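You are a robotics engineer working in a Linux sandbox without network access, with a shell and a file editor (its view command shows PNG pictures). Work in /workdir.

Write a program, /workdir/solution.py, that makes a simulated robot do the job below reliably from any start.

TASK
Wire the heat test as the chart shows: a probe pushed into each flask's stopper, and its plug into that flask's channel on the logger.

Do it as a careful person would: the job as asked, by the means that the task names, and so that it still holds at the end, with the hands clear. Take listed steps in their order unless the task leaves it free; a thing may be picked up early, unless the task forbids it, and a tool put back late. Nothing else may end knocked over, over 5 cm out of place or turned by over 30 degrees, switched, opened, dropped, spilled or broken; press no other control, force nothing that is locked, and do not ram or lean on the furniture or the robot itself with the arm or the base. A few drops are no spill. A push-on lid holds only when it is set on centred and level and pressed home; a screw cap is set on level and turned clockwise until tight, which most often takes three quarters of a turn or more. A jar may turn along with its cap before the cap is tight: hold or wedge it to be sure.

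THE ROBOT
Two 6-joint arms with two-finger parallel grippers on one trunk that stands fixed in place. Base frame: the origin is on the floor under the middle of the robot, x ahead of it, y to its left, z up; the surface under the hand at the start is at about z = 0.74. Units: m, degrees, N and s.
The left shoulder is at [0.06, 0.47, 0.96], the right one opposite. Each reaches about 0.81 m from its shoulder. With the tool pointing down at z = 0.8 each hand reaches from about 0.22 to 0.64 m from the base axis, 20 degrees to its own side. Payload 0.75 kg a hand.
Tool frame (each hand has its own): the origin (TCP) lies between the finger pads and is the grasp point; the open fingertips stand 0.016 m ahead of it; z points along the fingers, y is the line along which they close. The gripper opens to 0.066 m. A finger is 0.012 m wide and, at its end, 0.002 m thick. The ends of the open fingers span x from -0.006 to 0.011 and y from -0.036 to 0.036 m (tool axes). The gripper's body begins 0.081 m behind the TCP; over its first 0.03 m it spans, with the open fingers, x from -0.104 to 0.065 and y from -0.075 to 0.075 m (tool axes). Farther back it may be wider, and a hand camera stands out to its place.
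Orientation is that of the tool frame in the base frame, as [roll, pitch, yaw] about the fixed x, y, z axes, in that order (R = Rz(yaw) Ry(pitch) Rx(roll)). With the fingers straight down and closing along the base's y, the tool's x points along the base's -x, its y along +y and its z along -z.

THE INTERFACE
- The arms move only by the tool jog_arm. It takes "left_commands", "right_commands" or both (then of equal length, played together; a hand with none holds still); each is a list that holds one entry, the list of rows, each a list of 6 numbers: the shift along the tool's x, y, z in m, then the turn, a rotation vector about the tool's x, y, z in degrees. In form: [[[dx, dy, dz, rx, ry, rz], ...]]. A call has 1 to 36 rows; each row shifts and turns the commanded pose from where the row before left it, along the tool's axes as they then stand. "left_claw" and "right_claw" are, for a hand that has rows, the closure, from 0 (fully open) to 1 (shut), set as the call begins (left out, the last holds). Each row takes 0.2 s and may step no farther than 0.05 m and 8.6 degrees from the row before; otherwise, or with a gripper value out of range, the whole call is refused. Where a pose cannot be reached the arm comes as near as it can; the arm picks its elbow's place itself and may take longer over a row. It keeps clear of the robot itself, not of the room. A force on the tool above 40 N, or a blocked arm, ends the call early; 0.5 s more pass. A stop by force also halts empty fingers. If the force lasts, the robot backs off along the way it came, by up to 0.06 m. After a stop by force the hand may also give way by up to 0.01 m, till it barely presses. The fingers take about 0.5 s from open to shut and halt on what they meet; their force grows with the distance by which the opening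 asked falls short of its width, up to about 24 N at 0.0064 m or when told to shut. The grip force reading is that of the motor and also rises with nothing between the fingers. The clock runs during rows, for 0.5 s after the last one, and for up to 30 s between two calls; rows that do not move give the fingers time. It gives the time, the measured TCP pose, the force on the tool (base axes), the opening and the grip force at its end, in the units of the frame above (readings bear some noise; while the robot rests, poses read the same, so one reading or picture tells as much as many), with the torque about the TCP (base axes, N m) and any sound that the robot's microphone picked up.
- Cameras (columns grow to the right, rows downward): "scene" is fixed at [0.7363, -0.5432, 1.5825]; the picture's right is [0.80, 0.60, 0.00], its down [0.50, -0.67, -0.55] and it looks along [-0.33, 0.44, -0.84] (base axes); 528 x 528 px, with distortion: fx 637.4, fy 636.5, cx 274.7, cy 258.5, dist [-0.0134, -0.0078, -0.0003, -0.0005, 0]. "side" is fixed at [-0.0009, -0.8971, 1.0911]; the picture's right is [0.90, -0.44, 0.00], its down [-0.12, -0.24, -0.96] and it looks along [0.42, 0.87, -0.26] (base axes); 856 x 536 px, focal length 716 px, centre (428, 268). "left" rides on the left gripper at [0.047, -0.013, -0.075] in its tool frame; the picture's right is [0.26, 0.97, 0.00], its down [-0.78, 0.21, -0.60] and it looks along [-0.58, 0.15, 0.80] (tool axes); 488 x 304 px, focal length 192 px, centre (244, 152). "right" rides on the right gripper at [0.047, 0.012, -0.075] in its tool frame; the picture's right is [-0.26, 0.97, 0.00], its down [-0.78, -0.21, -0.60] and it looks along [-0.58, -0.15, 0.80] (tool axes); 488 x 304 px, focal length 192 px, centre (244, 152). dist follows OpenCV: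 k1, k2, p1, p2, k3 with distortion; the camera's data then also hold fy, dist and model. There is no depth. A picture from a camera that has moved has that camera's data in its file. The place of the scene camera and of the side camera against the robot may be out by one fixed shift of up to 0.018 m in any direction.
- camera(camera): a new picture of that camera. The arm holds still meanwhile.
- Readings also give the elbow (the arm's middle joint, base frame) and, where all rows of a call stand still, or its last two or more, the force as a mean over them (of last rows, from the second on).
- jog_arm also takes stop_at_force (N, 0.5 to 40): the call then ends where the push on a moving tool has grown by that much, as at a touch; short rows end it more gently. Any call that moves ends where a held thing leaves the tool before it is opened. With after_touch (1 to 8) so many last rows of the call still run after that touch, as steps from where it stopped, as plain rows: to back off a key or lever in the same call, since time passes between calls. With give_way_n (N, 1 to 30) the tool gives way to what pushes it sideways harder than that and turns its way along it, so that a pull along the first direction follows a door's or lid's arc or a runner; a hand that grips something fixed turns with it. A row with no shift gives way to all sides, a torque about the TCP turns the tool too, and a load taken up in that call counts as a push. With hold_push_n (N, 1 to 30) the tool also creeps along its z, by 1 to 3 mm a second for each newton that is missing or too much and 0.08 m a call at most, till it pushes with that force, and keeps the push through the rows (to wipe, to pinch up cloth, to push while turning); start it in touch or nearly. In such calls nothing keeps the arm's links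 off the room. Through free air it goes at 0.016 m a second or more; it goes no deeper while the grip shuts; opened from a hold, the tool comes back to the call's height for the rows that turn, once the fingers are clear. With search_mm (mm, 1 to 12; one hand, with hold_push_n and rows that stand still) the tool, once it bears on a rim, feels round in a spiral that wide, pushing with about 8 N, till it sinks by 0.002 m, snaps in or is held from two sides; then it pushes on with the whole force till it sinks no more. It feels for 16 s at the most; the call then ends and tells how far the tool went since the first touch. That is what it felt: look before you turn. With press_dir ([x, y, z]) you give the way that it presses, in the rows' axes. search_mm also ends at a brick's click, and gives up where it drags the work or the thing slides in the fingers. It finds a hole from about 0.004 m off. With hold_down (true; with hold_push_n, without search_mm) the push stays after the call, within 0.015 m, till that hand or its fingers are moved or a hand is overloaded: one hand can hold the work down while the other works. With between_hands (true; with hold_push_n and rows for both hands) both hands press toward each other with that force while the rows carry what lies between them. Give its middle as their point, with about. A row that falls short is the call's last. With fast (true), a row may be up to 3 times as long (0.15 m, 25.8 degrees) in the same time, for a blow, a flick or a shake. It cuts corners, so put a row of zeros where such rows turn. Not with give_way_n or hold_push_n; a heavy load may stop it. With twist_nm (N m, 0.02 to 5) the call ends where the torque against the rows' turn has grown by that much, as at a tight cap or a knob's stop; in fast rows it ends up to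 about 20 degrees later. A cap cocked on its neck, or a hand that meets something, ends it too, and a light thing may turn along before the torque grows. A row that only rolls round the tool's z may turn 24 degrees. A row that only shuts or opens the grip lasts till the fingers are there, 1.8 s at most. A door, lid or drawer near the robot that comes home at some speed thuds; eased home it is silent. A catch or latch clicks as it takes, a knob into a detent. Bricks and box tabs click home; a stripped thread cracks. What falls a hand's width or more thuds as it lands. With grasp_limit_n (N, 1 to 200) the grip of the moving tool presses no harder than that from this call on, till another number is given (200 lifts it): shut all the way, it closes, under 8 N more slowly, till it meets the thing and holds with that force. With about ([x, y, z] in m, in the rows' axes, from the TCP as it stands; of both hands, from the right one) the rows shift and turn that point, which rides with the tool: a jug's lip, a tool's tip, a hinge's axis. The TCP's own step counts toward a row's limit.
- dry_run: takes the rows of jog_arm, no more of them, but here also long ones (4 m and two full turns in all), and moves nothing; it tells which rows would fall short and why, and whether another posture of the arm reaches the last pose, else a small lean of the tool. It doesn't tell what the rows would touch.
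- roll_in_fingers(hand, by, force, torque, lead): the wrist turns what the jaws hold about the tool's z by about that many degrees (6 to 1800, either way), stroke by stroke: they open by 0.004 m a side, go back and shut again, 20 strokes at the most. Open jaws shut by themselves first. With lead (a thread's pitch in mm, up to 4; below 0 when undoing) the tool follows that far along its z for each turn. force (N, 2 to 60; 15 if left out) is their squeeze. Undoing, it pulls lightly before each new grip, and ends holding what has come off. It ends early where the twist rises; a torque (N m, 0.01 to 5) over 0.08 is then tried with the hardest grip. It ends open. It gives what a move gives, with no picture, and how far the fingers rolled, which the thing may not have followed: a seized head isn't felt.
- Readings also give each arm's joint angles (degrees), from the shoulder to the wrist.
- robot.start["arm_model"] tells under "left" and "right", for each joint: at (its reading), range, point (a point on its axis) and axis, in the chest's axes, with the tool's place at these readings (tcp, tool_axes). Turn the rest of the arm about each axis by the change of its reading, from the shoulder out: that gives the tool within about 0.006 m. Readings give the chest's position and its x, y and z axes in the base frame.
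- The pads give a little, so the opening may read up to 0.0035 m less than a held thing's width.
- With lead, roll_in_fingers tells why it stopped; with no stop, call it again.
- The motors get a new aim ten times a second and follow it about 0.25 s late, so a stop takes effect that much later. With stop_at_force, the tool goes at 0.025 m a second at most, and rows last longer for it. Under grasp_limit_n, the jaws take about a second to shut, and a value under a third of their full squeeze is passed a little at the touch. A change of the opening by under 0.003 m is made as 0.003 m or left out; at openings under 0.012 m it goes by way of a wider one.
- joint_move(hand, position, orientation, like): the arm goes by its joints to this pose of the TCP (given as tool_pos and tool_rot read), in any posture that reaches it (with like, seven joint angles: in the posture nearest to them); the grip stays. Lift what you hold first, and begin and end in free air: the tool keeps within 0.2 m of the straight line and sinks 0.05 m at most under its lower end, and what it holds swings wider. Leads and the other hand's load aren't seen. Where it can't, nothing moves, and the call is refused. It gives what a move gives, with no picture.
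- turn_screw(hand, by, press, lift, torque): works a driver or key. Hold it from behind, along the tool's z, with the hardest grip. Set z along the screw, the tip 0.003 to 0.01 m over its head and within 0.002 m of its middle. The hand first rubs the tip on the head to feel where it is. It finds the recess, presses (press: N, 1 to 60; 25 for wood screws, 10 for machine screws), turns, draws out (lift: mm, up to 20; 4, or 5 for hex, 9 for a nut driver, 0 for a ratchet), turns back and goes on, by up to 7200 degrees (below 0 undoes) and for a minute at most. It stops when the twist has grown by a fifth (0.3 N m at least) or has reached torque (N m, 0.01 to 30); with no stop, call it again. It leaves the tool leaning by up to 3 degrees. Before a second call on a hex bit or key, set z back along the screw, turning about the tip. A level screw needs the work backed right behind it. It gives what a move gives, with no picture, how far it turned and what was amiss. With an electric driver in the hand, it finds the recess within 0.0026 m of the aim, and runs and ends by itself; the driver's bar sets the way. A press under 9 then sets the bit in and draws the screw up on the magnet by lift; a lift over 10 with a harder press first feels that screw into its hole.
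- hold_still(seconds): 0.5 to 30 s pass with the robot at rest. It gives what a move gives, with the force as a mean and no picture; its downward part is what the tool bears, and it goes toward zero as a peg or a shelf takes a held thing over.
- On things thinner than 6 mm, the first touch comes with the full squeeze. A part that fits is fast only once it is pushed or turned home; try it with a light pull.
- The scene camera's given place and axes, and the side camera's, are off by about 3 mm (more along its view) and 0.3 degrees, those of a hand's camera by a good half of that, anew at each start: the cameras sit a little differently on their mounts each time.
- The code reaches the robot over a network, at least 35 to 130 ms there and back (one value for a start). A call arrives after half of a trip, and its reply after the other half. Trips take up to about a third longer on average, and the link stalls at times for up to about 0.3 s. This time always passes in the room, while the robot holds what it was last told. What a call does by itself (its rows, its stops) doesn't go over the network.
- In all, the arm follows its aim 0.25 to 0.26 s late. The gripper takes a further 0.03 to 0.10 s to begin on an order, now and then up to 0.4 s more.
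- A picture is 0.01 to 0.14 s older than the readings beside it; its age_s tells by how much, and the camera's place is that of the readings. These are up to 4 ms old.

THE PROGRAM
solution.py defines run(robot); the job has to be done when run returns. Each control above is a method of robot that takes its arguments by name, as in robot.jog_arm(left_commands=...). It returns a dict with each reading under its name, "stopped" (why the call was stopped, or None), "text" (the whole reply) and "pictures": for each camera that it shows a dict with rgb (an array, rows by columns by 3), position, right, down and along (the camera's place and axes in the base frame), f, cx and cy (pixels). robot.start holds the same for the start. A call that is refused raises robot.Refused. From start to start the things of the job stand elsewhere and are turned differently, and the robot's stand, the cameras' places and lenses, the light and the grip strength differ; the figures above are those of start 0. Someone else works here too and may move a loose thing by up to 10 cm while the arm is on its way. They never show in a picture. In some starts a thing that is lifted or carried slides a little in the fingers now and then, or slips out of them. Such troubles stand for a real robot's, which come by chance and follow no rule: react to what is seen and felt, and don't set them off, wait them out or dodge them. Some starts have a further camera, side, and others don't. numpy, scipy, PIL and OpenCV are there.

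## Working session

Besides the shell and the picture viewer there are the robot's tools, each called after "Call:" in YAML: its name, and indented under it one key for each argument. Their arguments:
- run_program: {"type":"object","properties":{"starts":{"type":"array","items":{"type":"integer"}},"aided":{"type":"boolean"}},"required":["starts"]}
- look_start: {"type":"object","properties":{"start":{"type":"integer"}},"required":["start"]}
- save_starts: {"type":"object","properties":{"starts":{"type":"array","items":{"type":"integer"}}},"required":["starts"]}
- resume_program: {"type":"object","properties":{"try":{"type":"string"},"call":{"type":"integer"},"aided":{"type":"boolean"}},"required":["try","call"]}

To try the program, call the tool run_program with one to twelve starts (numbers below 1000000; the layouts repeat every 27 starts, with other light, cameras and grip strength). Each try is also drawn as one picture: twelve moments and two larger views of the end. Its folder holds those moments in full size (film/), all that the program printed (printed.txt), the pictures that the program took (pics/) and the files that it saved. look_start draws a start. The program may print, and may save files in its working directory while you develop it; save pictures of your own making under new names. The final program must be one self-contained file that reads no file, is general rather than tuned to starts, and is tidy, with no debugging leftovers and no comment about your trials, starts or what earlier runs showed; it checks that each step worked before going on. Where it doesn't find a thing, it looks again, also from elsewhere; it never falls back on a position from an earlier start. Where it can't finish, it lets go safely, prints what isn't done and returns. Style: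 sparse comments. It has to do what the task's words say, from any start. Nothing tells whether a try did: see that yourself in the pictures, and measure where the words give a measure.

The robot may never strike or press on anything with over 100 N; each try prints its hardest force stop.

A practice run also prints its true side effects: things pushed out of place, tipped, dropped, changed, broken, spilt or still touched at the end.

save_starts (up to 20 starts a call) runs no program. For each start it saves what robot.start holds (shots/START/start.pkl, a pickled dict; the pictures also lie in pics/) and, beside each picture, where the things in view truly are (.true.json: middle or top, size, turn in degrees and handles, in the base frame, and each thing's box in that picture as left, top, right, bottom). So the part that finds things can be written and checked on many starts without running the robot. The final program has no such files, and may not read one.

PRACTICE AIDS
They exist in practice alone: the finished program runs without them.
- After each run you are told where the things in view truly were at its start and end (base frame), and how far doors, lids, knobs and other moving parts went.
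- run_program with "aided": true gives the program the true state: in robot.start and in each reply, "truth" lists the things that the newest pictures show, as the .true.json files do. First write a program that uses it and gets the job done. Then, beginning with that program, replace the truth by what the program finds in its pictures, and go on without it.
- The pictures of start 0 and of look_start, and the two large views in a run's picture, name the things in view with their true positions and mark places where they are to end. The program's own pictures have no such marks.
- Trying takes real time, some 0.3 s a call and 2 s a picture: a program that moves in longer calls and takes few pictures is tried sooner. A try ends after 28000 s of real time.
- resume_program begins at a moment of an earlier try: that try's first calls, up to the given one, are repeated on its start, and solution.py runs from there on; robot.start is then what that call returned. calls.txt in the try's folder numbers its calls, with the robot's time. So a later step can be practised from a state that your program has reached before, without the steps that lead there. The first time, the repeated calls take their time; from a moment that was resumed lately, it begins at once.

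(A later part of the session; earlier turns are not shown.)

Call:
run_program:
  starts: [299,300,301,302,303,304,305,306,307,308,309,310]

```text
start 299: the program ran to its end; ended at 1301 s after 1080 calls; force stops 0; side effects: none; picture: runs/061_start299/film.png
truly, at the start (base frame, m): probe lead middle [0.274, 0.052, 0.743]; temperature probe middle [0.269, 0.396, 0.747], turned 0.0 degrees; logger plug middle [0.274, -0.271, 0.747], turned -180.0 degrees; probe lead middle [0.316, 0.108, 0.743]; temperature probe middle [0.309, 0.44, 0.748], turned 1.0 degrees; logger plug middle [0.342, -0.201, 0.748], turned -161.0 degrees; probe lead middle [0.33, -0.046, 0.742]; temperature probe middle [0.356, 0.297, 0.748], turned -4.0 degrees; logger plug middle [0.308, -0.368, 0.748], turned 176.0 degrees; probe lead middle [0.392, 0.071, 0.743]; temperature probe middle [0.4, 0.403, 0.747], turned -2.0 degrees; logger plug middle [0.381, -0.24, 0.747], turned 178.0 degrees; probe lead middle [0.496, 0.03, 0.742]; temperature probe middle [0.477, 0.374, 0.747], turned 3.0 degrees; logger plug middle [0.508, -0.293, 0.748], turned 177.0 degrees; test flask middle [0.545, 0.218, 0.839], turned -90.0 degrees
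truly, at the end (base frame, m): probe lead middle [0.535, 0.006, 0.88]; temperature probe middle [0.545, 0.218, 0.931], turned 20.0 degrees; logger plug middle [0.527, -0.223, 0.804], turned 147.0 degrees; probe lead middle [0.532, 0.031, 0.877]; temperature probe middle [0.545, 0.086, 0.931], turned -85.0 degrees; logger plug middle [0.508, -0.149, 0.804], turned -81.0 degrees; probe lead middle [0.516, 0.135, 0.868]; temperature probe middle [0.545, 0.35, 0.931], turned 5.0 degrees; logger plug middle [0.499, -0.112, 0.804], turned -178.0 degrees; probe lead middle [0.532, 0.073, 0.848]; temperature probe middle [0.545, 0.151, 0.931], turned -9.0 degrees; logger plug middle [0.489, -0.076, 0.804], turned -176.0 degrees; probe lead middle [0.511, 0.116, 0.86]; temperature probe middle [0.545, 0.283, 0.931], turned 30.0 degrees; logger plug middle [0.48, -0.039, 0.804], turned 164.0 degrees; test flask middle [0.545, 0.35, 0.839], turned -90.0 degrees
Trying again with the plug for socket 1: the left arm was stopped (stopped in row 3 (left hand): the held thing left the tool; the commanded pose is now the measured one).
Going on although a probe has slipped out.
Trying again with the plug for socket 1: the logger has moved.
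All leads are wired as the chart shows.

start 300: the program ran to its end; ended at 957 s after 815 calls; force stops 0; side effects: none; picture: runs/061_start300/film.png
truly, at the start (base frame, m): probe lead middle [0.263, 0.106, 0.743]; temperature probe middle [0.261, 0.45, 0.747], turned 0.0 degrees; logger plug middle [0.26, -0.217, 0.747], turned 180.0 degrees; probe lead middle [0.405, 0.017, 0.743]; temperature probe middle [0.468, 0.343, 0.747], turned -11.0 degrees; logger plug middle [0.345, -0.288, 0.747], turned 169.0 degrees; probe lead middle [0.342, 0.17, 0.743]; temperature probe middle [0.326, 0.514, 0.747], turned 2.0 degrees; logger plug middle [0.354, -0.152, 0.747], turned -178.0 degrees; probe lead middle [0.39, 0.131, 0.743]; temperature probe middle [0.377, 0.463, 0.747], turned 2.0 degrees; logger plug middle [0.399, -0.18, 0.747], turned -178.0 degrees; probe lead middle [0.44, 0.125, 0.743]; temperature probe middle [0.43, 0.468, 0.747], turned 1.0 degrees; logger plug middle [0.443, -0.198, 0.747], turned -179.0 degrees; test flask middle [0.545, 0.318, 0.839], turned -90.0 degrees
truly, at the end (base frame, m): probe lead middle [0.518, 0.111, 0.898]; temperature probe middle [0.545, 0.318, 0.931], turned 24.0 degrees; logger plug middle [0.509, -0.122, 0.804], turned 160.0 degrees; probe lead middle [0.524, 0.234, 0.901]; temperature probe middle [0.545, 0.45, 0.931], turned 46.0 degrees; logger plug middle [0.504, -0.008, 0.804], turned 174.0 degrees; probe lead middle [0.505, 0.126, 0.854]; temperature probe middle [0.545, 0.186, 0.931], turned 22.0 degrees; logger plug middle [0.506, -0.046, 0.804], turned 168.0 degrees; probe lead middle [0.523, 0.184, 0.846]; temperature probe middle [0.545, 0.252, 0.931], turned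 13.0 degrees; logger plug middle [0.502, 0.03, 0.804], turned 178.0 degrees; probe lead middle [0.52, 0.261, 0.836]; temperature probe middle [0.545, 0.384, 0.931], turned 38.0 degrees; logger plug middle [0.5, 0.068, 0.804], turned -172.0 degrees; test flask middle [0.545, 0.45, 0.839], turned -90.0 degrees
All leads are wired as the chart shows.

start 301: the program ran to its end; ended at 1264 s after 1073 calls; force stops 0; side effects: none; picture: runs/061_start301/film.png
truly, at the start (base frame, m): probe lead middle [0.264, 0.053, 0.743]; temperature probe middle [0.253, 0.397, 0.747], turned 1.0 degrees; logger plug middle [0.27, -0.27, 0.747], turned -179.0 degrees; probe lead middle [0.317, 0.132, 0.743]; temperature probe middle [0.311, 0.464, 0.747], turned 1.0 degrees; logger plug middle [0.32, -0.179, 0.747], turned -179.0 degrees; probe lead middle [0.36, 0.146, 0.743]; temperature probe middle [0.361, 0.49, 0.747], turned 0.0 degrees; logger plug middle [0.356, -0.177, 0.747], turned 180.0 degrees; probe lead middle [0.379, -0.017, 0.743]; temperature probe middle [0.399, 0.315, 0.747], turned -4.0 degrees; logger plug middle [0.357, -0.327, 0.747], turned 176.0 degrees; probe lead middle [0.456, 0.069, 0.743]; temperature probe middle [0.46, 0.413, 0.747], turned -1.0 degrees; logger plug middle [0.446, -0.254, 0.747], turned 179.0 degrees; test flask middle [0.545, 0.334, 0.839], turned -90.0 degrees
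truly, at the end (base frame, m): probe lead middle [0.508, 0.07, 0.879]; temperature probe middle [0.545, 0.268, 0.931], turned 33.0 degrees; logger plug middle [0.508, -0.16, 0.804], turned 159.0 degrees; probe lead middle [0.529, 0.096, 0.869]; temperature probe middle [0.545, 0.136, 0.931], turned 112.0 degrees; logger plug middle [0.501, -0.084, 0.804], turned 170.0 degrees; probe lead middle [0.516, 0.193, 0.878]; temperature probe middle [0.545, 0.4, 0.931], turned 39.0 degrees; logger plug middle [0.498, -0.046, 0.804], turned 169.0 degrees; probe lead middle [0.532, 0.155, 0.858]; temperature probe middle [0.545, 0.202, 0.931], turned 22.0 degrees; logger plug middle [0.494, -0.009, 0.804], turned 174.0 degrees; probe lead middle [0.521, 0.241, 0.857]; temperature probe middle [0.545, 0.334, 0.931], turned -8.0 degrees; logger plug middle [0.491, 0.029, 0.804], turned 179.0 degrees; test flask middle [0.545, 0.4, 0.839], turned -90.0 degrees
Trying again with the probe for socket 1: a probe did not find its opening.
Trying again with the probe for socket 4: a probe did not find its opening.
All leads are wired as the chart shows.

start 302: the program ran to its end; ended at 1363 s after 1023 calls; force stops 4, the hardest at 56 N; side effects: none; picture: runs/061_start302/film.png
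truly, at the start (base frame, m): probe lead middle [0.262, 0.08, 0.743]; temperature probe middle [0.262, 0.424, 0.747], turned 0.0 degrees; logger plug middle [0.257, -0.243, 0.747], turned 180.0 degrees; probe lead middle [0.284, -0.027, 0.743]; temperature probe middle [0.301, 0.305, 0.747], turned -3.0 degrees; logger plug middle [0.266, -0.337, 0.747], turned 177.0 degrees; probe lead middle [0.361, 0.045, 0.743]; temperature probe middle [0.361, 0.389, 0.747], turned 0.0 degrees; logger plug middle [0.359, -0.278, 0.747], turned 180.0 degrees; probe lead middle [0.402, 0.071, 0.743]; temperature probe middle [0.4, 0.403, 0.747], turned 0.0 degrees; logger plug middle [0.399, -0.24, 0.747], turned 180.0 degrees; probe lead middle [0.485, -0.004, 0.742]; temperature probe middle [0.459, 0.339, 0.747], turned 4.0 degrees; logger plug middle [0.502, -0.327, 0.747], turned -176.0 degrees; test flask middle [0.545, 0.152, 0.839], turned -90.0 degrees
truly, at the end (base frame, m): probe lead middle [0.521, 0.029, 0.851]; temperature probe middle [0.545, 0.086, 0.931], turned 21.0 degrees; logger plug middle [0.439, -0.075, 0.804], turned 103.0 degrees; probe lead middle [0.518, 0.152, 0.881]; temperature probe middle [0.546, 0.35, 0.931], turned 29.0 degrees; logger plug middle [0.474, -0.059, 0.804], turned 103.0 degrees; probe lead middle [0.532, 0.078, 0.845]; temperature probe middle [0.545, 0.152, 0.931], turned 20.0 degrees; logger plug middle [0.508, -0.042, 0.804], turned 108.0 degrees; probe lead middle [0.53, 0.154, 0.848]; temperature probe middle [0.546, 0.284, 0.931], turned 30.0 degrees; logger plug middle [0.542, -0.026, 0.804], turned 119.0 degrees; probe lead middle [0.486, 0.037, 0.884]; temperature probe middle [0.545, 0.218, 0.931], turned -25.0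 degrees; logger plug middle [0.371, -0.108, 0.804], turned 43.0 degrees; test flask middle [0.546, 0.35, 0.839], turned -90.0 degrees
Trying again with the plug for socket 6: the left arm was stopped (stopped in row 3 (right hand): the held thing left the tool; the commanded pose is now the measured one).
Going on although a plug has slipped out.
Trying again with the plug for socket 6: the right arm was stopped (stopped in row 3 (right hand): the force on the tool passed its limit at 56 N (the readings are from after the stop); the commanded pose is now the measured one).
Trying again with the plug for socket 6: a plug is not where it was.
Trying again with the plug for socket 6: a plug is not where it was.
Trying again with the plug for socket 6: the logger has moved.
Going on although the right arm was stopped (stopped in row 4 (right hand): the force on the tool passed its limit at 40 N (the readings are from after the stop); the commanded pose is now the measured one).
Going on although the right arm was stopped (stopped in row 4 (right hand): the force on the tool passed its limit at 40 N (the readings are from after the stop); the commanded pose is now the measured one).
Going on although the right arm was stopped (stopped in row 3 (right hand): the force on the tool passed its limit at 42 N (the readings are from after the stop); the commanded pose is now the measured one).
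All leads are wired as the chart shows.

start 303: the program ran to its end; ended at 1155 s after 997 calls; force stops 0; side effects: none; picture: runs/061_start303/film.png
truly, at the start (base frame, m): probe lead middle [0.271, 0.053, 0.743]; temperature probe middle [0.272, 0.397, 0.747], turned -1.0 degrees; logger plug middle [0.265, -0.27, 0.747], turned 179.0 degrees; probe lead middle [0.307, 0.104, 0.743]; temperature probe middle [0.31, 0.436, 0.747], turned -1.0 degrees; logger plug middle [0.302, -0.207, 0.747], turned 179.0 degrees; probe lead middle [0.358, 0.092, 0.743]; temperature probe middle [0.357, 0.436, 0.747], turned 0.0 degrees; logger plug middle [0.357, -0.231, 0.747], turned 180.0 degrees; probe lead middle [0.399, 0.092, 0.743]; temperature probe middle [0.397, 0.424, 0.747], turned 0.0 degrees; logger plug middle [0.397, -0.219, 0.747], turned 180.0 degrees; probe lead middle [0.436, -0.008, 0.743]; temperature probe middle [0.471, 0.334, 0.747], turned -6.0 degrees; logger plug middle [0.397, -0.329, 0.747], turned 174.0 degrees; test flask middle [0.545, 0.268, 0.839], turned -90.0 degrees
truly, at the end (base frame, m): probe lead middle [0.503, 0.074, 0.879]; temperature probe middle [0.545, 0.268, 0.931], turned 27.0 degrees; logger plug middle [0.51, -0.151, 0.804], turned 158.0 degrees; probe lead middle [0.506, 0.081, 0.862]; temperature probe middle [0.545, 0.136, 0.931], turned 21.0 degrees; logger plug middle [0.506, -0.076, 0.804], turned 168.0 degrees; probe lead middle [0.525, 0.197, 0.894]; temperature probe middle [0.545, 0.4, 0.931], turned 39.0 degrees; logger plug middle [0.504, -0.038, 0.804], turned 172.0 degrees; probe lead middle [0.503, 0.14, 0.842]; temperature probe middle [0.545, 0.202, 0.931], turned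 -22.0 degrees; logger plug middle [0.502, 0.0, 0.804], turned -96.0 degrees; probe lead middle [0.529, 0.224, 0.843]; temperature probe middle [0.545, 0.334, 0.931], turned 14.0 degrees; logger plug middle [0.5, 0.038, 0.804], turned -177.0 degrees; test flask middle [0.545, 0.4, 0.839], turned -90.0 degrees
Trying again with the plug for socket 2: a plug went past its opening.
All leads are wired as the chart shows.

start 304: the program ran to its end; ended at 1211 s after 921 calls; force stops 0; side effects: none; picture: runs/061_start304/film.png
truly, at the start (base frame, m): probe lead middle [0.224, 0.056, 0.743]; temperature probe middle [0.225, 0.4, 0.747], turned -1.0 degrees; logger plug middle [0.218, -0.267, 0.747], turned 179.0 degrees; probe lead middle [0.263, 0.138, 0.743]; temperature probe middle [0.263, 0.47, 0.747], turned 0.0 degrees; logger plug middle [0.261, -0.173, 0.747], turned 180.0 degrees; probe lead middle [0.319, 0.112, 0.743]; temperature probe middle [0.309, 0.455, 0.747], turned 0.0 degrees; logger plug middle [0.319, -0.209, 0.747], turned -7.0 degrees; probe lead middle [0.33, -0.023, 0.743]; temperature probe middle [0.356, 0.306, 0.747], turned -7.0 degrees; logger plug middle [0.285, -0.328, 0.747], turned 170.0 degrees; probe lead middle [0.361, 0.085, 0.743]; temperature probe middle [0.369, 0.429, 0.747], turned -2.0 degrees; logger plug middle [0.346, -0.238, 0.747], turned 178.0 degrees; test flask middle [0.495, 0.334, 0.839], turned -90.0 degrees
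truly, at the end (base frame, m): probe lead middle [0.473, 0.13, 0.864]; temperature probe middle [0.495, 0.136, 0.931], turned 109.0 degrees; logger plug middle [0.472, -0.066, 0.804], turned -164.0 degrees; probe lead middle [0.466, 0.149, 0.848]; temperature probe middle [0.495, 0.202, 0.931], turned 19.0 degrees; logger plug middle [0.468, 0.01, 0.804], turned 175.0 degrees; probe lead middle [0.463, 0.205, 0.856]; temperature probe middle [0.495, 0.4, 0.931], turned -5.0 degrees; logger plug middle [0.47, -0.028, 0.804], turned -143.0 degrees; probe lead middle [0.469, 0.085, 0.874]; temperature probe middle [0.495, 0.268, 0.931], turned -112.0 degrees; logger plug middle [0.475, -0.142, 0.804], turned -42.0 degrees; probe lead middle [0.485, 0.23, 0.842]; temperature probe middle [0.495, 0.334, 0.931], turned 24.0 degrees; logger plug middle [0.467, 0.048, 0.804], turned 179.0 degrees; test flask middle [0.495, 0.4, 0.839], turned -90.0 degrees
Trying again with the plug for socket 2: a plug is not where it was.
Trying again with the plug for socket 3: another lead lies on the one that was lifted.
Trying again with the plug for socket 4: a plug is not where it was.
Trying again with the probe for socket 4: a probe did not find its opening.
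All leads are wired as the chart shows.

start 305: the program ran to its end; ended at 1001 s after 824 calls; force stops 0; side effects: none; picture: runs/061_start305/film.png
truly, at the start (base frame, m): probe lead middle [0.27, -0.042, 0.743]; temperature probe middle [0.278, 0.302, 0.747], turned -2.0 degrees; logger plug middle [0.258, -0.365, 0.747], turned 178.0 degrees; probe lead middle [0.325, -0.144, 0.743]; temperature probe middle [0.32, 0.188, 0.747], turned 1.0 degrees; logger plug middle [0.328, -0.455, 0.747], turned -179.0 degrees; probe lead middle [0.35, -0.041, 0.743]; temperature probe middle [0.338, 0.303, 0.747], turned 2.0 degrees; logger plug middle [0.359, -0.364, 0.747], turned -178.0 degrees; probe lead middle [0.399, -0.058, 0.743]; temperature probe middle [0.397, 0.274, 0.747], turned 0.0 degrees; logger plug middle [0.397, -0.369, 0.747], turned 180.0 degrees; probe lead middle [0.46, -0.018, 0.743]; temperature probe middle [0.472, 0.325, 0.747], turned -3.0 degrees; logger plug middle [0.442, -0.341, 0.747], turned 177.0 degrees; test flask middle [0.545, 0.052, 0.839], turned -90.0 degrees
truly, at the end (base frame, m): probe lead middle [0.524, -0.09, 0.877]; temperature probe middle [0.545, 0.118, 0.931], turned 20.0 degrees; logger plug middle [0.527, -0.327, 0.804], turned 139.0 degrees; probe lead middle [0.527, -0.088, 0.858]; temperature probe middle [0.545, -0.014, 0.931], turned -2.0 degrees; logger plug middle [0.53, -0.251, 0.804], turned -142.0 degrees; probe lead middle [0.524, 0.032, 0.883]; temperature probe middle [0.545, 0.25, 0.932], turned 26.0 degrees; logger plug middle [0.531, -0.213, 0.804], turned 148.0 degrees; probe lead middle [0.526, -0.02, 0.851]; temperature probe middle [0.545, 0.052, 0.931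], turned 21.0 degrees; logger plug middle [0.532, -0.175, 0.804], turned 159.0 degrees; probe lead middle [0.53, 0.061, 0.844]; temperature probe middle [0.545, 0.184, 0.931], turned 22.0 degrees; logger plug middle [0.533, -0.137, 0.804], turned 155.0 degrees; flask cup middle [0.39, 0.485, 0.76], turned -90.0 degrees
All leads are wired as the chart shows.

start 306: the program ran to its end; ended at 992 s after 821 calls; force stops 0; side effects: none; picture: runs/061_start306/film.png
truly, at the start (base frame, m): probe lead middle [0.259, 0.008, 0.743]; temperature probe middle [0.264, 0.352, 0.747], turned -1.0 degrees; logger plug middle [0.251, -0.315, 0.747], turned 179.0 degrees; probe lead middle [0.311, 0.03, 0.743]; temperature probe middle [0.319, 0.362, 0.747], turned -2.0 degrees; logger plug middle [0.301, -0.281, 0.747], turned 178.0 degrees; probe lead middle [0.358, 0.042, 0.743]; temperature probe middle [0.357, 0.386, 0.747], turned 0.0 degrees; logger plug middle [0.357, -0.281, 0.747], turned 180.0 degrees; probe lead middle [0.396, 0.081, 0.743]; temperature probe middle [0.393, 0.413, 0.747], turned 0.0 degrees; logger plug middle [0.396, -0.23, 0.747], turned -180.0 degrees; probe lead middle [0.466, 0.013, 0.743]; temperature probe middle [0.478, 0.357, 0.747], turned -2.0 degrees; logger plug middle [0.449, -0.309, 0.747], turned 178.0 degrees; test flask middle [0.545, 0.218, 0.839], turned -90.0 degrees
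truly, at the end (base frame, m): probe lead middle [0.521, 0.028, 0.875]; temperature probe middle [0.545, 0.218, 0.931], turned 20.0 degrees; logger plug middle [0.526, -0.195, 0.804], turned 154.0 degrees; probe lead middle [0.551, 0.044, 0.882]; temperature probe middle [0.545, 0.086, 0.931], turned 23.0 degrees; logger plug middle [0.521, -0.119, 0.804], turned 163.0 degrees; probe lead middle [0.524, 0.152, 0.876]; temperature probe middle [0.545, 0.35, 0.931], turned 27.0 degrees; logger plug middle [0.518, -0.082, 0.804], turned 168.0 degrees; probe lead middle [0.531, 0.115, 0.863]; temperature probe middle [0.545, 0.152, 0.931], turned 21.0 degrees; logger plug middle [0.516, -0.044, 0.804], turned 171.0 degrees; probe lead middle [0.531, 0.177, 0.84]; temperature probe middle [0.545, 0.284, 0.931], turned 27.0 degrees; logger plug middle [0.513, -0.006, 0.804], turned 174.0 degrees; test flask middle [0.545, 0.35, 0.839], turned -90.0 degrees
All leads are wired as the chart shows.

start 307: the program ran to its end; ended at 1030 s after 816 calls; force stops 0; side effects: none; picture: runs/061_start307/film.png
truly, at the start (base frame, m): probe lead middle [0.211, 0.024, 0.743]; temperature probe middle [0.209, 0.368, 0.747], turned 0.0 degrees; logger plug middle [0.209, -0.299, 0.747], turned 180.0 degrees; probe lead middle [0.256, 0.003, 0.743]; temperature probe middle [0.248, 0.335, 0.747], turned 1.0 degrees; logger plug middle [0.261, -0.308, 0.747], turned -179.0 degrees; probe lead middle [0.295, 0.122, 0.743]; temperature probe middle [0.306, 0.466, 0.747], turned -2.0 degrees; logger plug middle [0.283, -0.201, 0.747], turned 178.0 degrees; probe lead middle [0.338, 0.111, 0.743]; temperature probe middle [0.346, 0.443, 0.747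], turned -2.0 degrees; logger plug middle [0.326, -0.2, 0.747], turned 178.0 degrees; probe lead middle [0.417, 0.009, 0.743]; temperature probe middle [0.388, 0.352, 0.747], turned 4.0 degrees; logger plug middle [0.437, -0.313, 0.747], turned -176.0 degrees; test flask middle [0.495, 0.202, 0.839], turned -90.0 degrees
truly, at the end (base frame, m): probe lead middle [0.476, 0.081, 0.872]; temperature probe middle [0.495, 0.268, 0.931], turned 84.0 degrees; logger plug middle [0.485, -0.145, 0.804], turned 158.0 degrees; probe lead middle [0.498, 0.089, 0.872]; temperature probe middle [0.495, 0.136, 0.931], turned 22.0 degrees; logger plug middle [0.486, -0.069, 0.804], turned 168.0 degrees; probe lead middle [0.47, 0.202, 0.877]; temperature probe middle [0.495, 0.4, 0.931], turned 38.0 degrees; logger plug middle [0.487, -0.031, 0.804], turned 167.0 degrees; probe lead middle [0.468, 0.151, 0.845]; temperature probe middle [0.495, 0.202, 0.931], turned 15.0 degrees; logger plug middle [0.487, 0.007, 0.804], turned 174.0 degrees; probe lead middle [0.483, 0.222, 0.841]; temperature probe middle [0.495, 0.334, 0.931], turned 15.0 degrees; logger plug middle [0.488, 0.045, 0.804], turned -177.0 degrees; test flask middle [0.495, 0.4, 0.839], turned -90.0 degrees
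All leads are wired as the chart shows.

start 308: the program ran to its end; ended at 1031 s after 916 calls; force stops 0; side effects: none; picture: runs/061_start308/film.png
truly, at the start (base frame, m): probe lead middle [0.278, 0.083, 0.743]; temperature probe middle [0.278, 0.427, 0.747], turned 0.0 degrees; logger plug middle [0.274, -0.24, 0.747], turned 180.0 degrees; probe lead middle [0.319, 0.042, 0.743]; temperature probe middle [0.317, 0.374, 0.747], turned 0.0 degrees; logger plug middle [0.317, -0.269, 0.747], turned 180.0 degrees; probe lead middle [0.358, 0.042, 0.743]; temperature probe middle [0.357, 0.386, 0.747], turned 0.0 degrees; logger plug middle [0.357, -0.281, 0.747], turned 180.0 degrees; probe lead middle [0.407, -0.065, 0.743]; temperature probe middle [0.395, 0.267, 0.747], turned 2.0 degrees; logger plug middle [0.413, -0.376, 0.747], turned -178.0 degrees; probe lead middle [0.487, -0.013, 0.742]; temperature probe middle [0.461, 0.33, 0.747], turned 4.0 degrees; logger plug middle [0.506, -0.336, 0.747], turned -177.0 degrees; temperature logger middle [0.56, -0.095, 0.765], turned -89.0 degrees
truly, at the end (base frame, m): probe lead middle [0.517, 0.031, 0.87]; temperature probe middle [0.546, 0.218, 0.931], turned 20.0 degrees; logger plug middle [0.528, -0.191, 0.804], turned 153.0 degrees; probe lead middle [0.518, 0.04, 0.86]; temperature probe middle [0.545, 0.086, 0.931], turned 22.0 degrees; logger plug middle [0.527, -0.115, 0.804], turned 165.0 degrees; probe lead middle [0.523, 0.155, 0.874]; temperature probe middle [0.545, 0.35, 0.931], turned 35.0 degrees; logger plug middle [0.527, -0.077, 0.804], turned 169.0 degrees; probe lead middle [0.531, 0.117, 0.861]; temperature probe middle [0.545, 0.152, 0.931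], turned 20.0 degrees; logger plug middle [0.526, -0.039, 0.804], turned 174.0 degrees; probe lead middle [0.531, 0.177, 0.841]; temperature probe middle [0.545, 0.284, 0.931], turned 8.0 degrees; logger plug middle [0.526, -0.001, 0.804], turned 178.0 degrees; test flask middle [0.545, 0.35, 0.839], turned -90.0 degrees
All leads are wired as the chart shows.

start 309: the program ran to its end; ended at 1004 s after 861 calls; force stops 0; side effects: none; picture: runs/061_start309/film.png
truly, at the start (base frame, m): probe lead middle [0.219, 0.068, 0.743]; temperature probe middle [0.212, 0.412, 0.747], turned 1.0 degrees; logger plug middle [0.221, -0.255, 0.747], turned -179.0 degrees; probe lead middle [0.266, 0.032, 0.743]; temperature probe middle [0.26, 0.364, 0.747], turned 1.0 degrees; logger plug middle [0.268, -0.279, 0.747], turned -179.0 degrees; probe lead middle [0.313, 0.107, 0.743]; temperature probe middle [0.311, 0.451, 0.747], turned 0.0 degrees; logger plug middle [0.312, -0.216, 0.747], turned -180.0 degrees; probe lead middle [0.358, -0.004, 0.743]; temperature probe middle [0.347, 0.328, 0.747], turned 1.0 degrees; logger plug middle [0.363, -0.315, 0.747], turned -179.0 degrees; probe lead middle [0.424, 0.037, 0.742]; temperature probe middle [0.434, 0.381, 0.747], turned -2.0 degrees; logger plug middle [0.408, -0.285, 0.747], turned 178.0 degrees; temperature logger middle [0.496, -0.074, 0.765], turned -80.0 degrees
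truly, at the end (base frame, m): probe lead middle [0.467, 0.064, 0.878]; temperature probe middle [0.495, 0.268, 0.931], turned 22.0 degrees; logger plug middle [0.478, -0.168, 0.804], turned 158.0 degrees; probe lead middle [0.464, 0.067, 0.862]; temperature probe middle [0.495, 0.136, 0.931], turned 21.0 degrees; logger plug middle [0.47, -0.092, 0.804], turned 169.0 degrees; probe lead middle [0.47, 0.189, 0.886]; temperature probe middle [0.495, 0.4, 0.931], turned 39.0 degrees; logger plug middle [0.466, -0.054, 0.804], turned 169.0 degrees; probe lead middle [0.471, 0.145, 0.857]; temperature probe middle [0.496, 0.202, 0.931], turned 21.0 degrees; logger plug middle [0.462, -0.017, 0.804], turned 174.0 degrees; probe lead middle [0.478, 0.215, 0.841]; temperature probe middle [0.495, 0.334, 0.931], turned -13.0 degrees; logger plug middle [0.458, 0.021, 0.804], turned 175.0 degrees; test flask middle [0.495, 0.4, 0.839], turned -90.0 degrees
All leads are wired as the chart shows.

start 310: the program ran to its end; ended at 1026 s after 880 calls; force stops 0; side effects: none; picture: runs/061_start310/film.png
truly, at the start (base frame, m): probe lead middle [0.266, 0.046, 0.743]; temperature probe middle [0.253, 0.39, 0.747], turned 2.0 degrees; logger plug middle [0.273, -0.277, 0.747], turned -178.0 degrees; probe lead middle [0.309, 0.042, 0.743]; temperature probe middle [0.306, 0.374, 0.747], turned 0.0 degrees; logger plug middle [0.309, -0.269, 0.747], turned -180.0 degrees; probe lead middle [0.356, -0.013, 0.743]; temperature probe middle [0.348, 0.33, 0.747], turned 1.0 degrees; logger plug middle [0.361, -0.336, 0.747], turned -179.0 degrees; probe lead middle [0.39, 0.055, 0.743]; temperature probe middle [0.391, 0.387, 0.747], turned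 -1.0 degrees; logger plug middle [0.385, -0.256, 0.747], turned 179.0 degrees; probe lead middle [0.474, -0.003, 0.743]; temperature probe middle [0.462, 0.34, 0.747], turned 1.0 degrees; logger plug middle [0.478, -0.326, 0.747], turned -179.0 degrees; temperature logger middle [0.558, -0.126, 0.765], turned -91.0 degrees
truly, at the end (base frame, m): probe lead middle [0.521, 0.013, 0.879]; temperature probe middle [0.545, 0.218, 0.931], turned 22.0 degrees; logger plug middle [0.523, -0.22, 0.804], turned 153.0 degrees; probe lead middle [0.521, 0.017, 0.86]; temperature probe middle [0.545, 0.086, 0.931], turned 22.0 degrees; logger plug middle [0.524, -0.144, 0.804], turned 163.0 degrees; probe lead middle [0.527, 0.137, 0.884]; temperature probe middle [0.545, 0.35, 0.931], turned 34.0 degrees; logger plug middle [0.525, -0.106, 0.804], turned 164.0 degrees; probe lead middle [0.535, 0.103, 0.862]; temperature probe middle [0.545, 0.151, 0.931], turned 22.0 degrees; logger plug middle [0.525, -0.068, 0.804], turned 168.0 degrees; probe lead middle [0.53, 0.164, 0.841]; temperature probe middle [0.545, 0.284, 0.931], turned -18.0 degrees; logger plug middle [0.526, -0.03, 0.804], turned -179.0 degrees; test flask middle [0.545, 0.35, 0.839], turned -90.0 degrees
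Looking again: 5 entries were seen on the chart, and 6 flasks.
All leads are wired as the chart shows.
```

View /workdir/runs/061_start302/film.png

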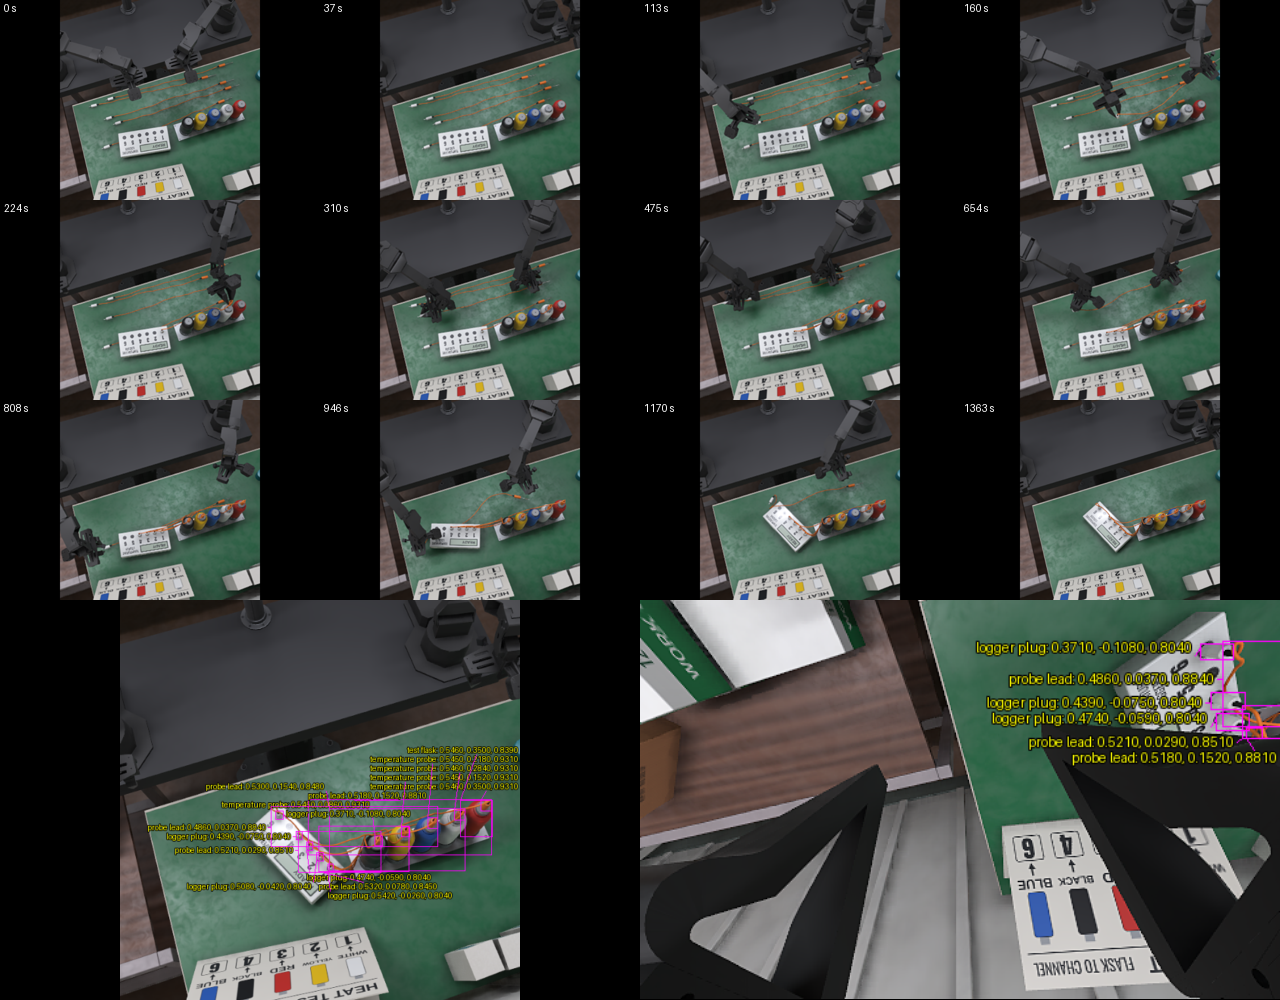

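View /workdir/runs/061_start304/film.png

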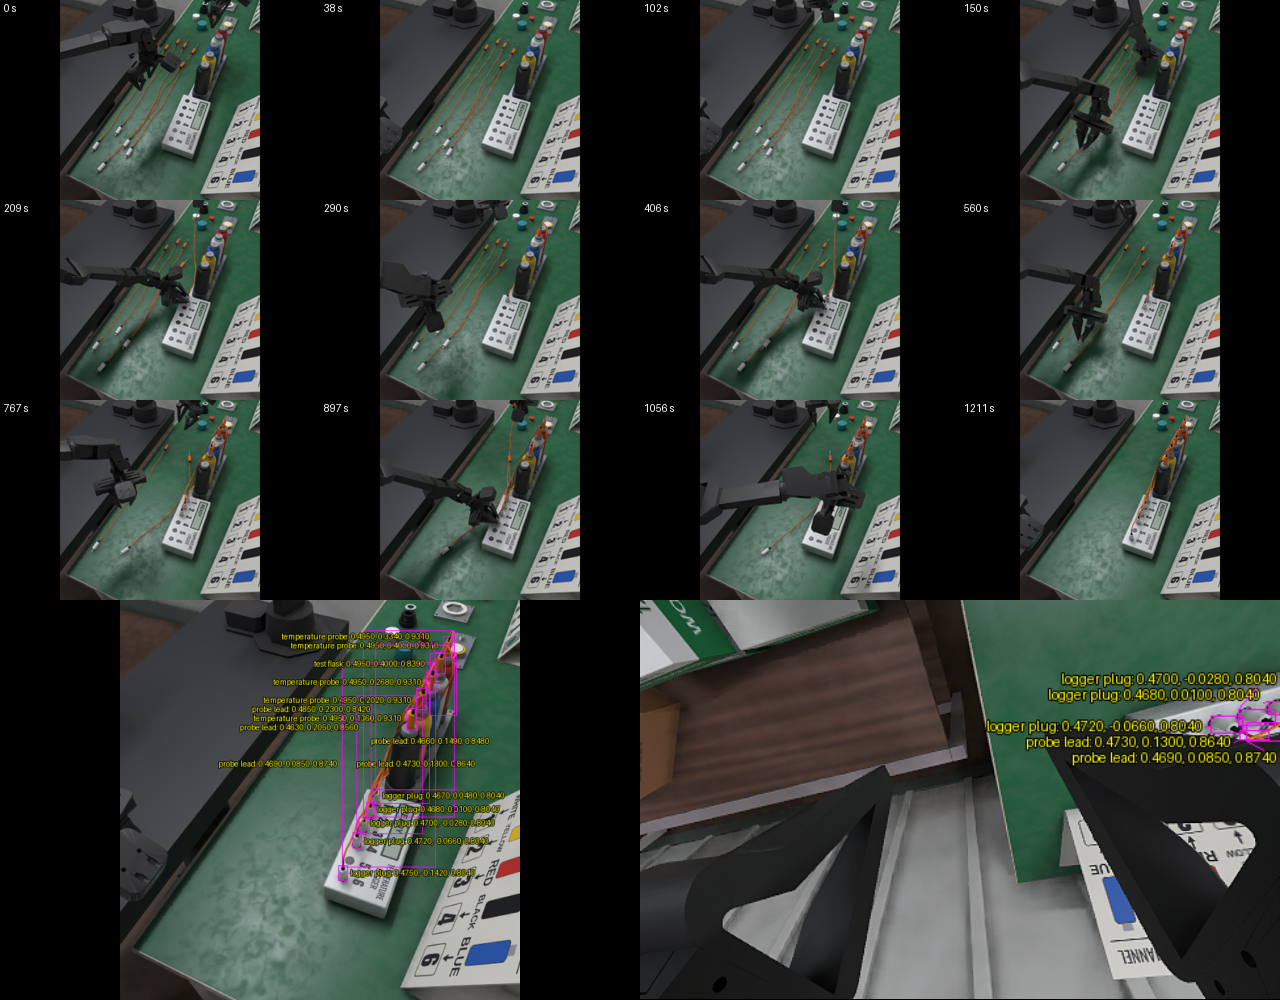

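```bash
cd /workdir; cp solution.py dev/final_061.py; cmp solution.py runs/061_start302/solution.py && echo same; ls runs/061_start302/pics | wc -l; ls runs/061_start302/pics | tail -4; tail -3 runs/061_start302/calls.txt; grep -c . runs/061_start302/calls.txt; grep -v "jog_arm$\|camera$" runs/061_start302/calls.txt | head
```

```text
same
382
997_right.json
997_right.png
999_right.json
999_right.png
1021 1358.2 s camera
1022 1361.7 s jog_arm
1023 1362.6 s jog_arm
1023
```

```bash
cd /workdir && cmp solution.py dev/final_061.py && echo same_as_validated && python3 -m py_compile solution.py && echo compiles && wc -l solution.py && grep -nE "open\(|pickle|truth|imwrite|\.save\(" solution.py | head; ls -d */ | head -30; ls tries 2>/dev/null | tail -15
```

```text
same_as_validated
compiles
2019 solution.py
__pycache__/
dev/
pics/
runs/
shots/
src/
start0/
v/
```

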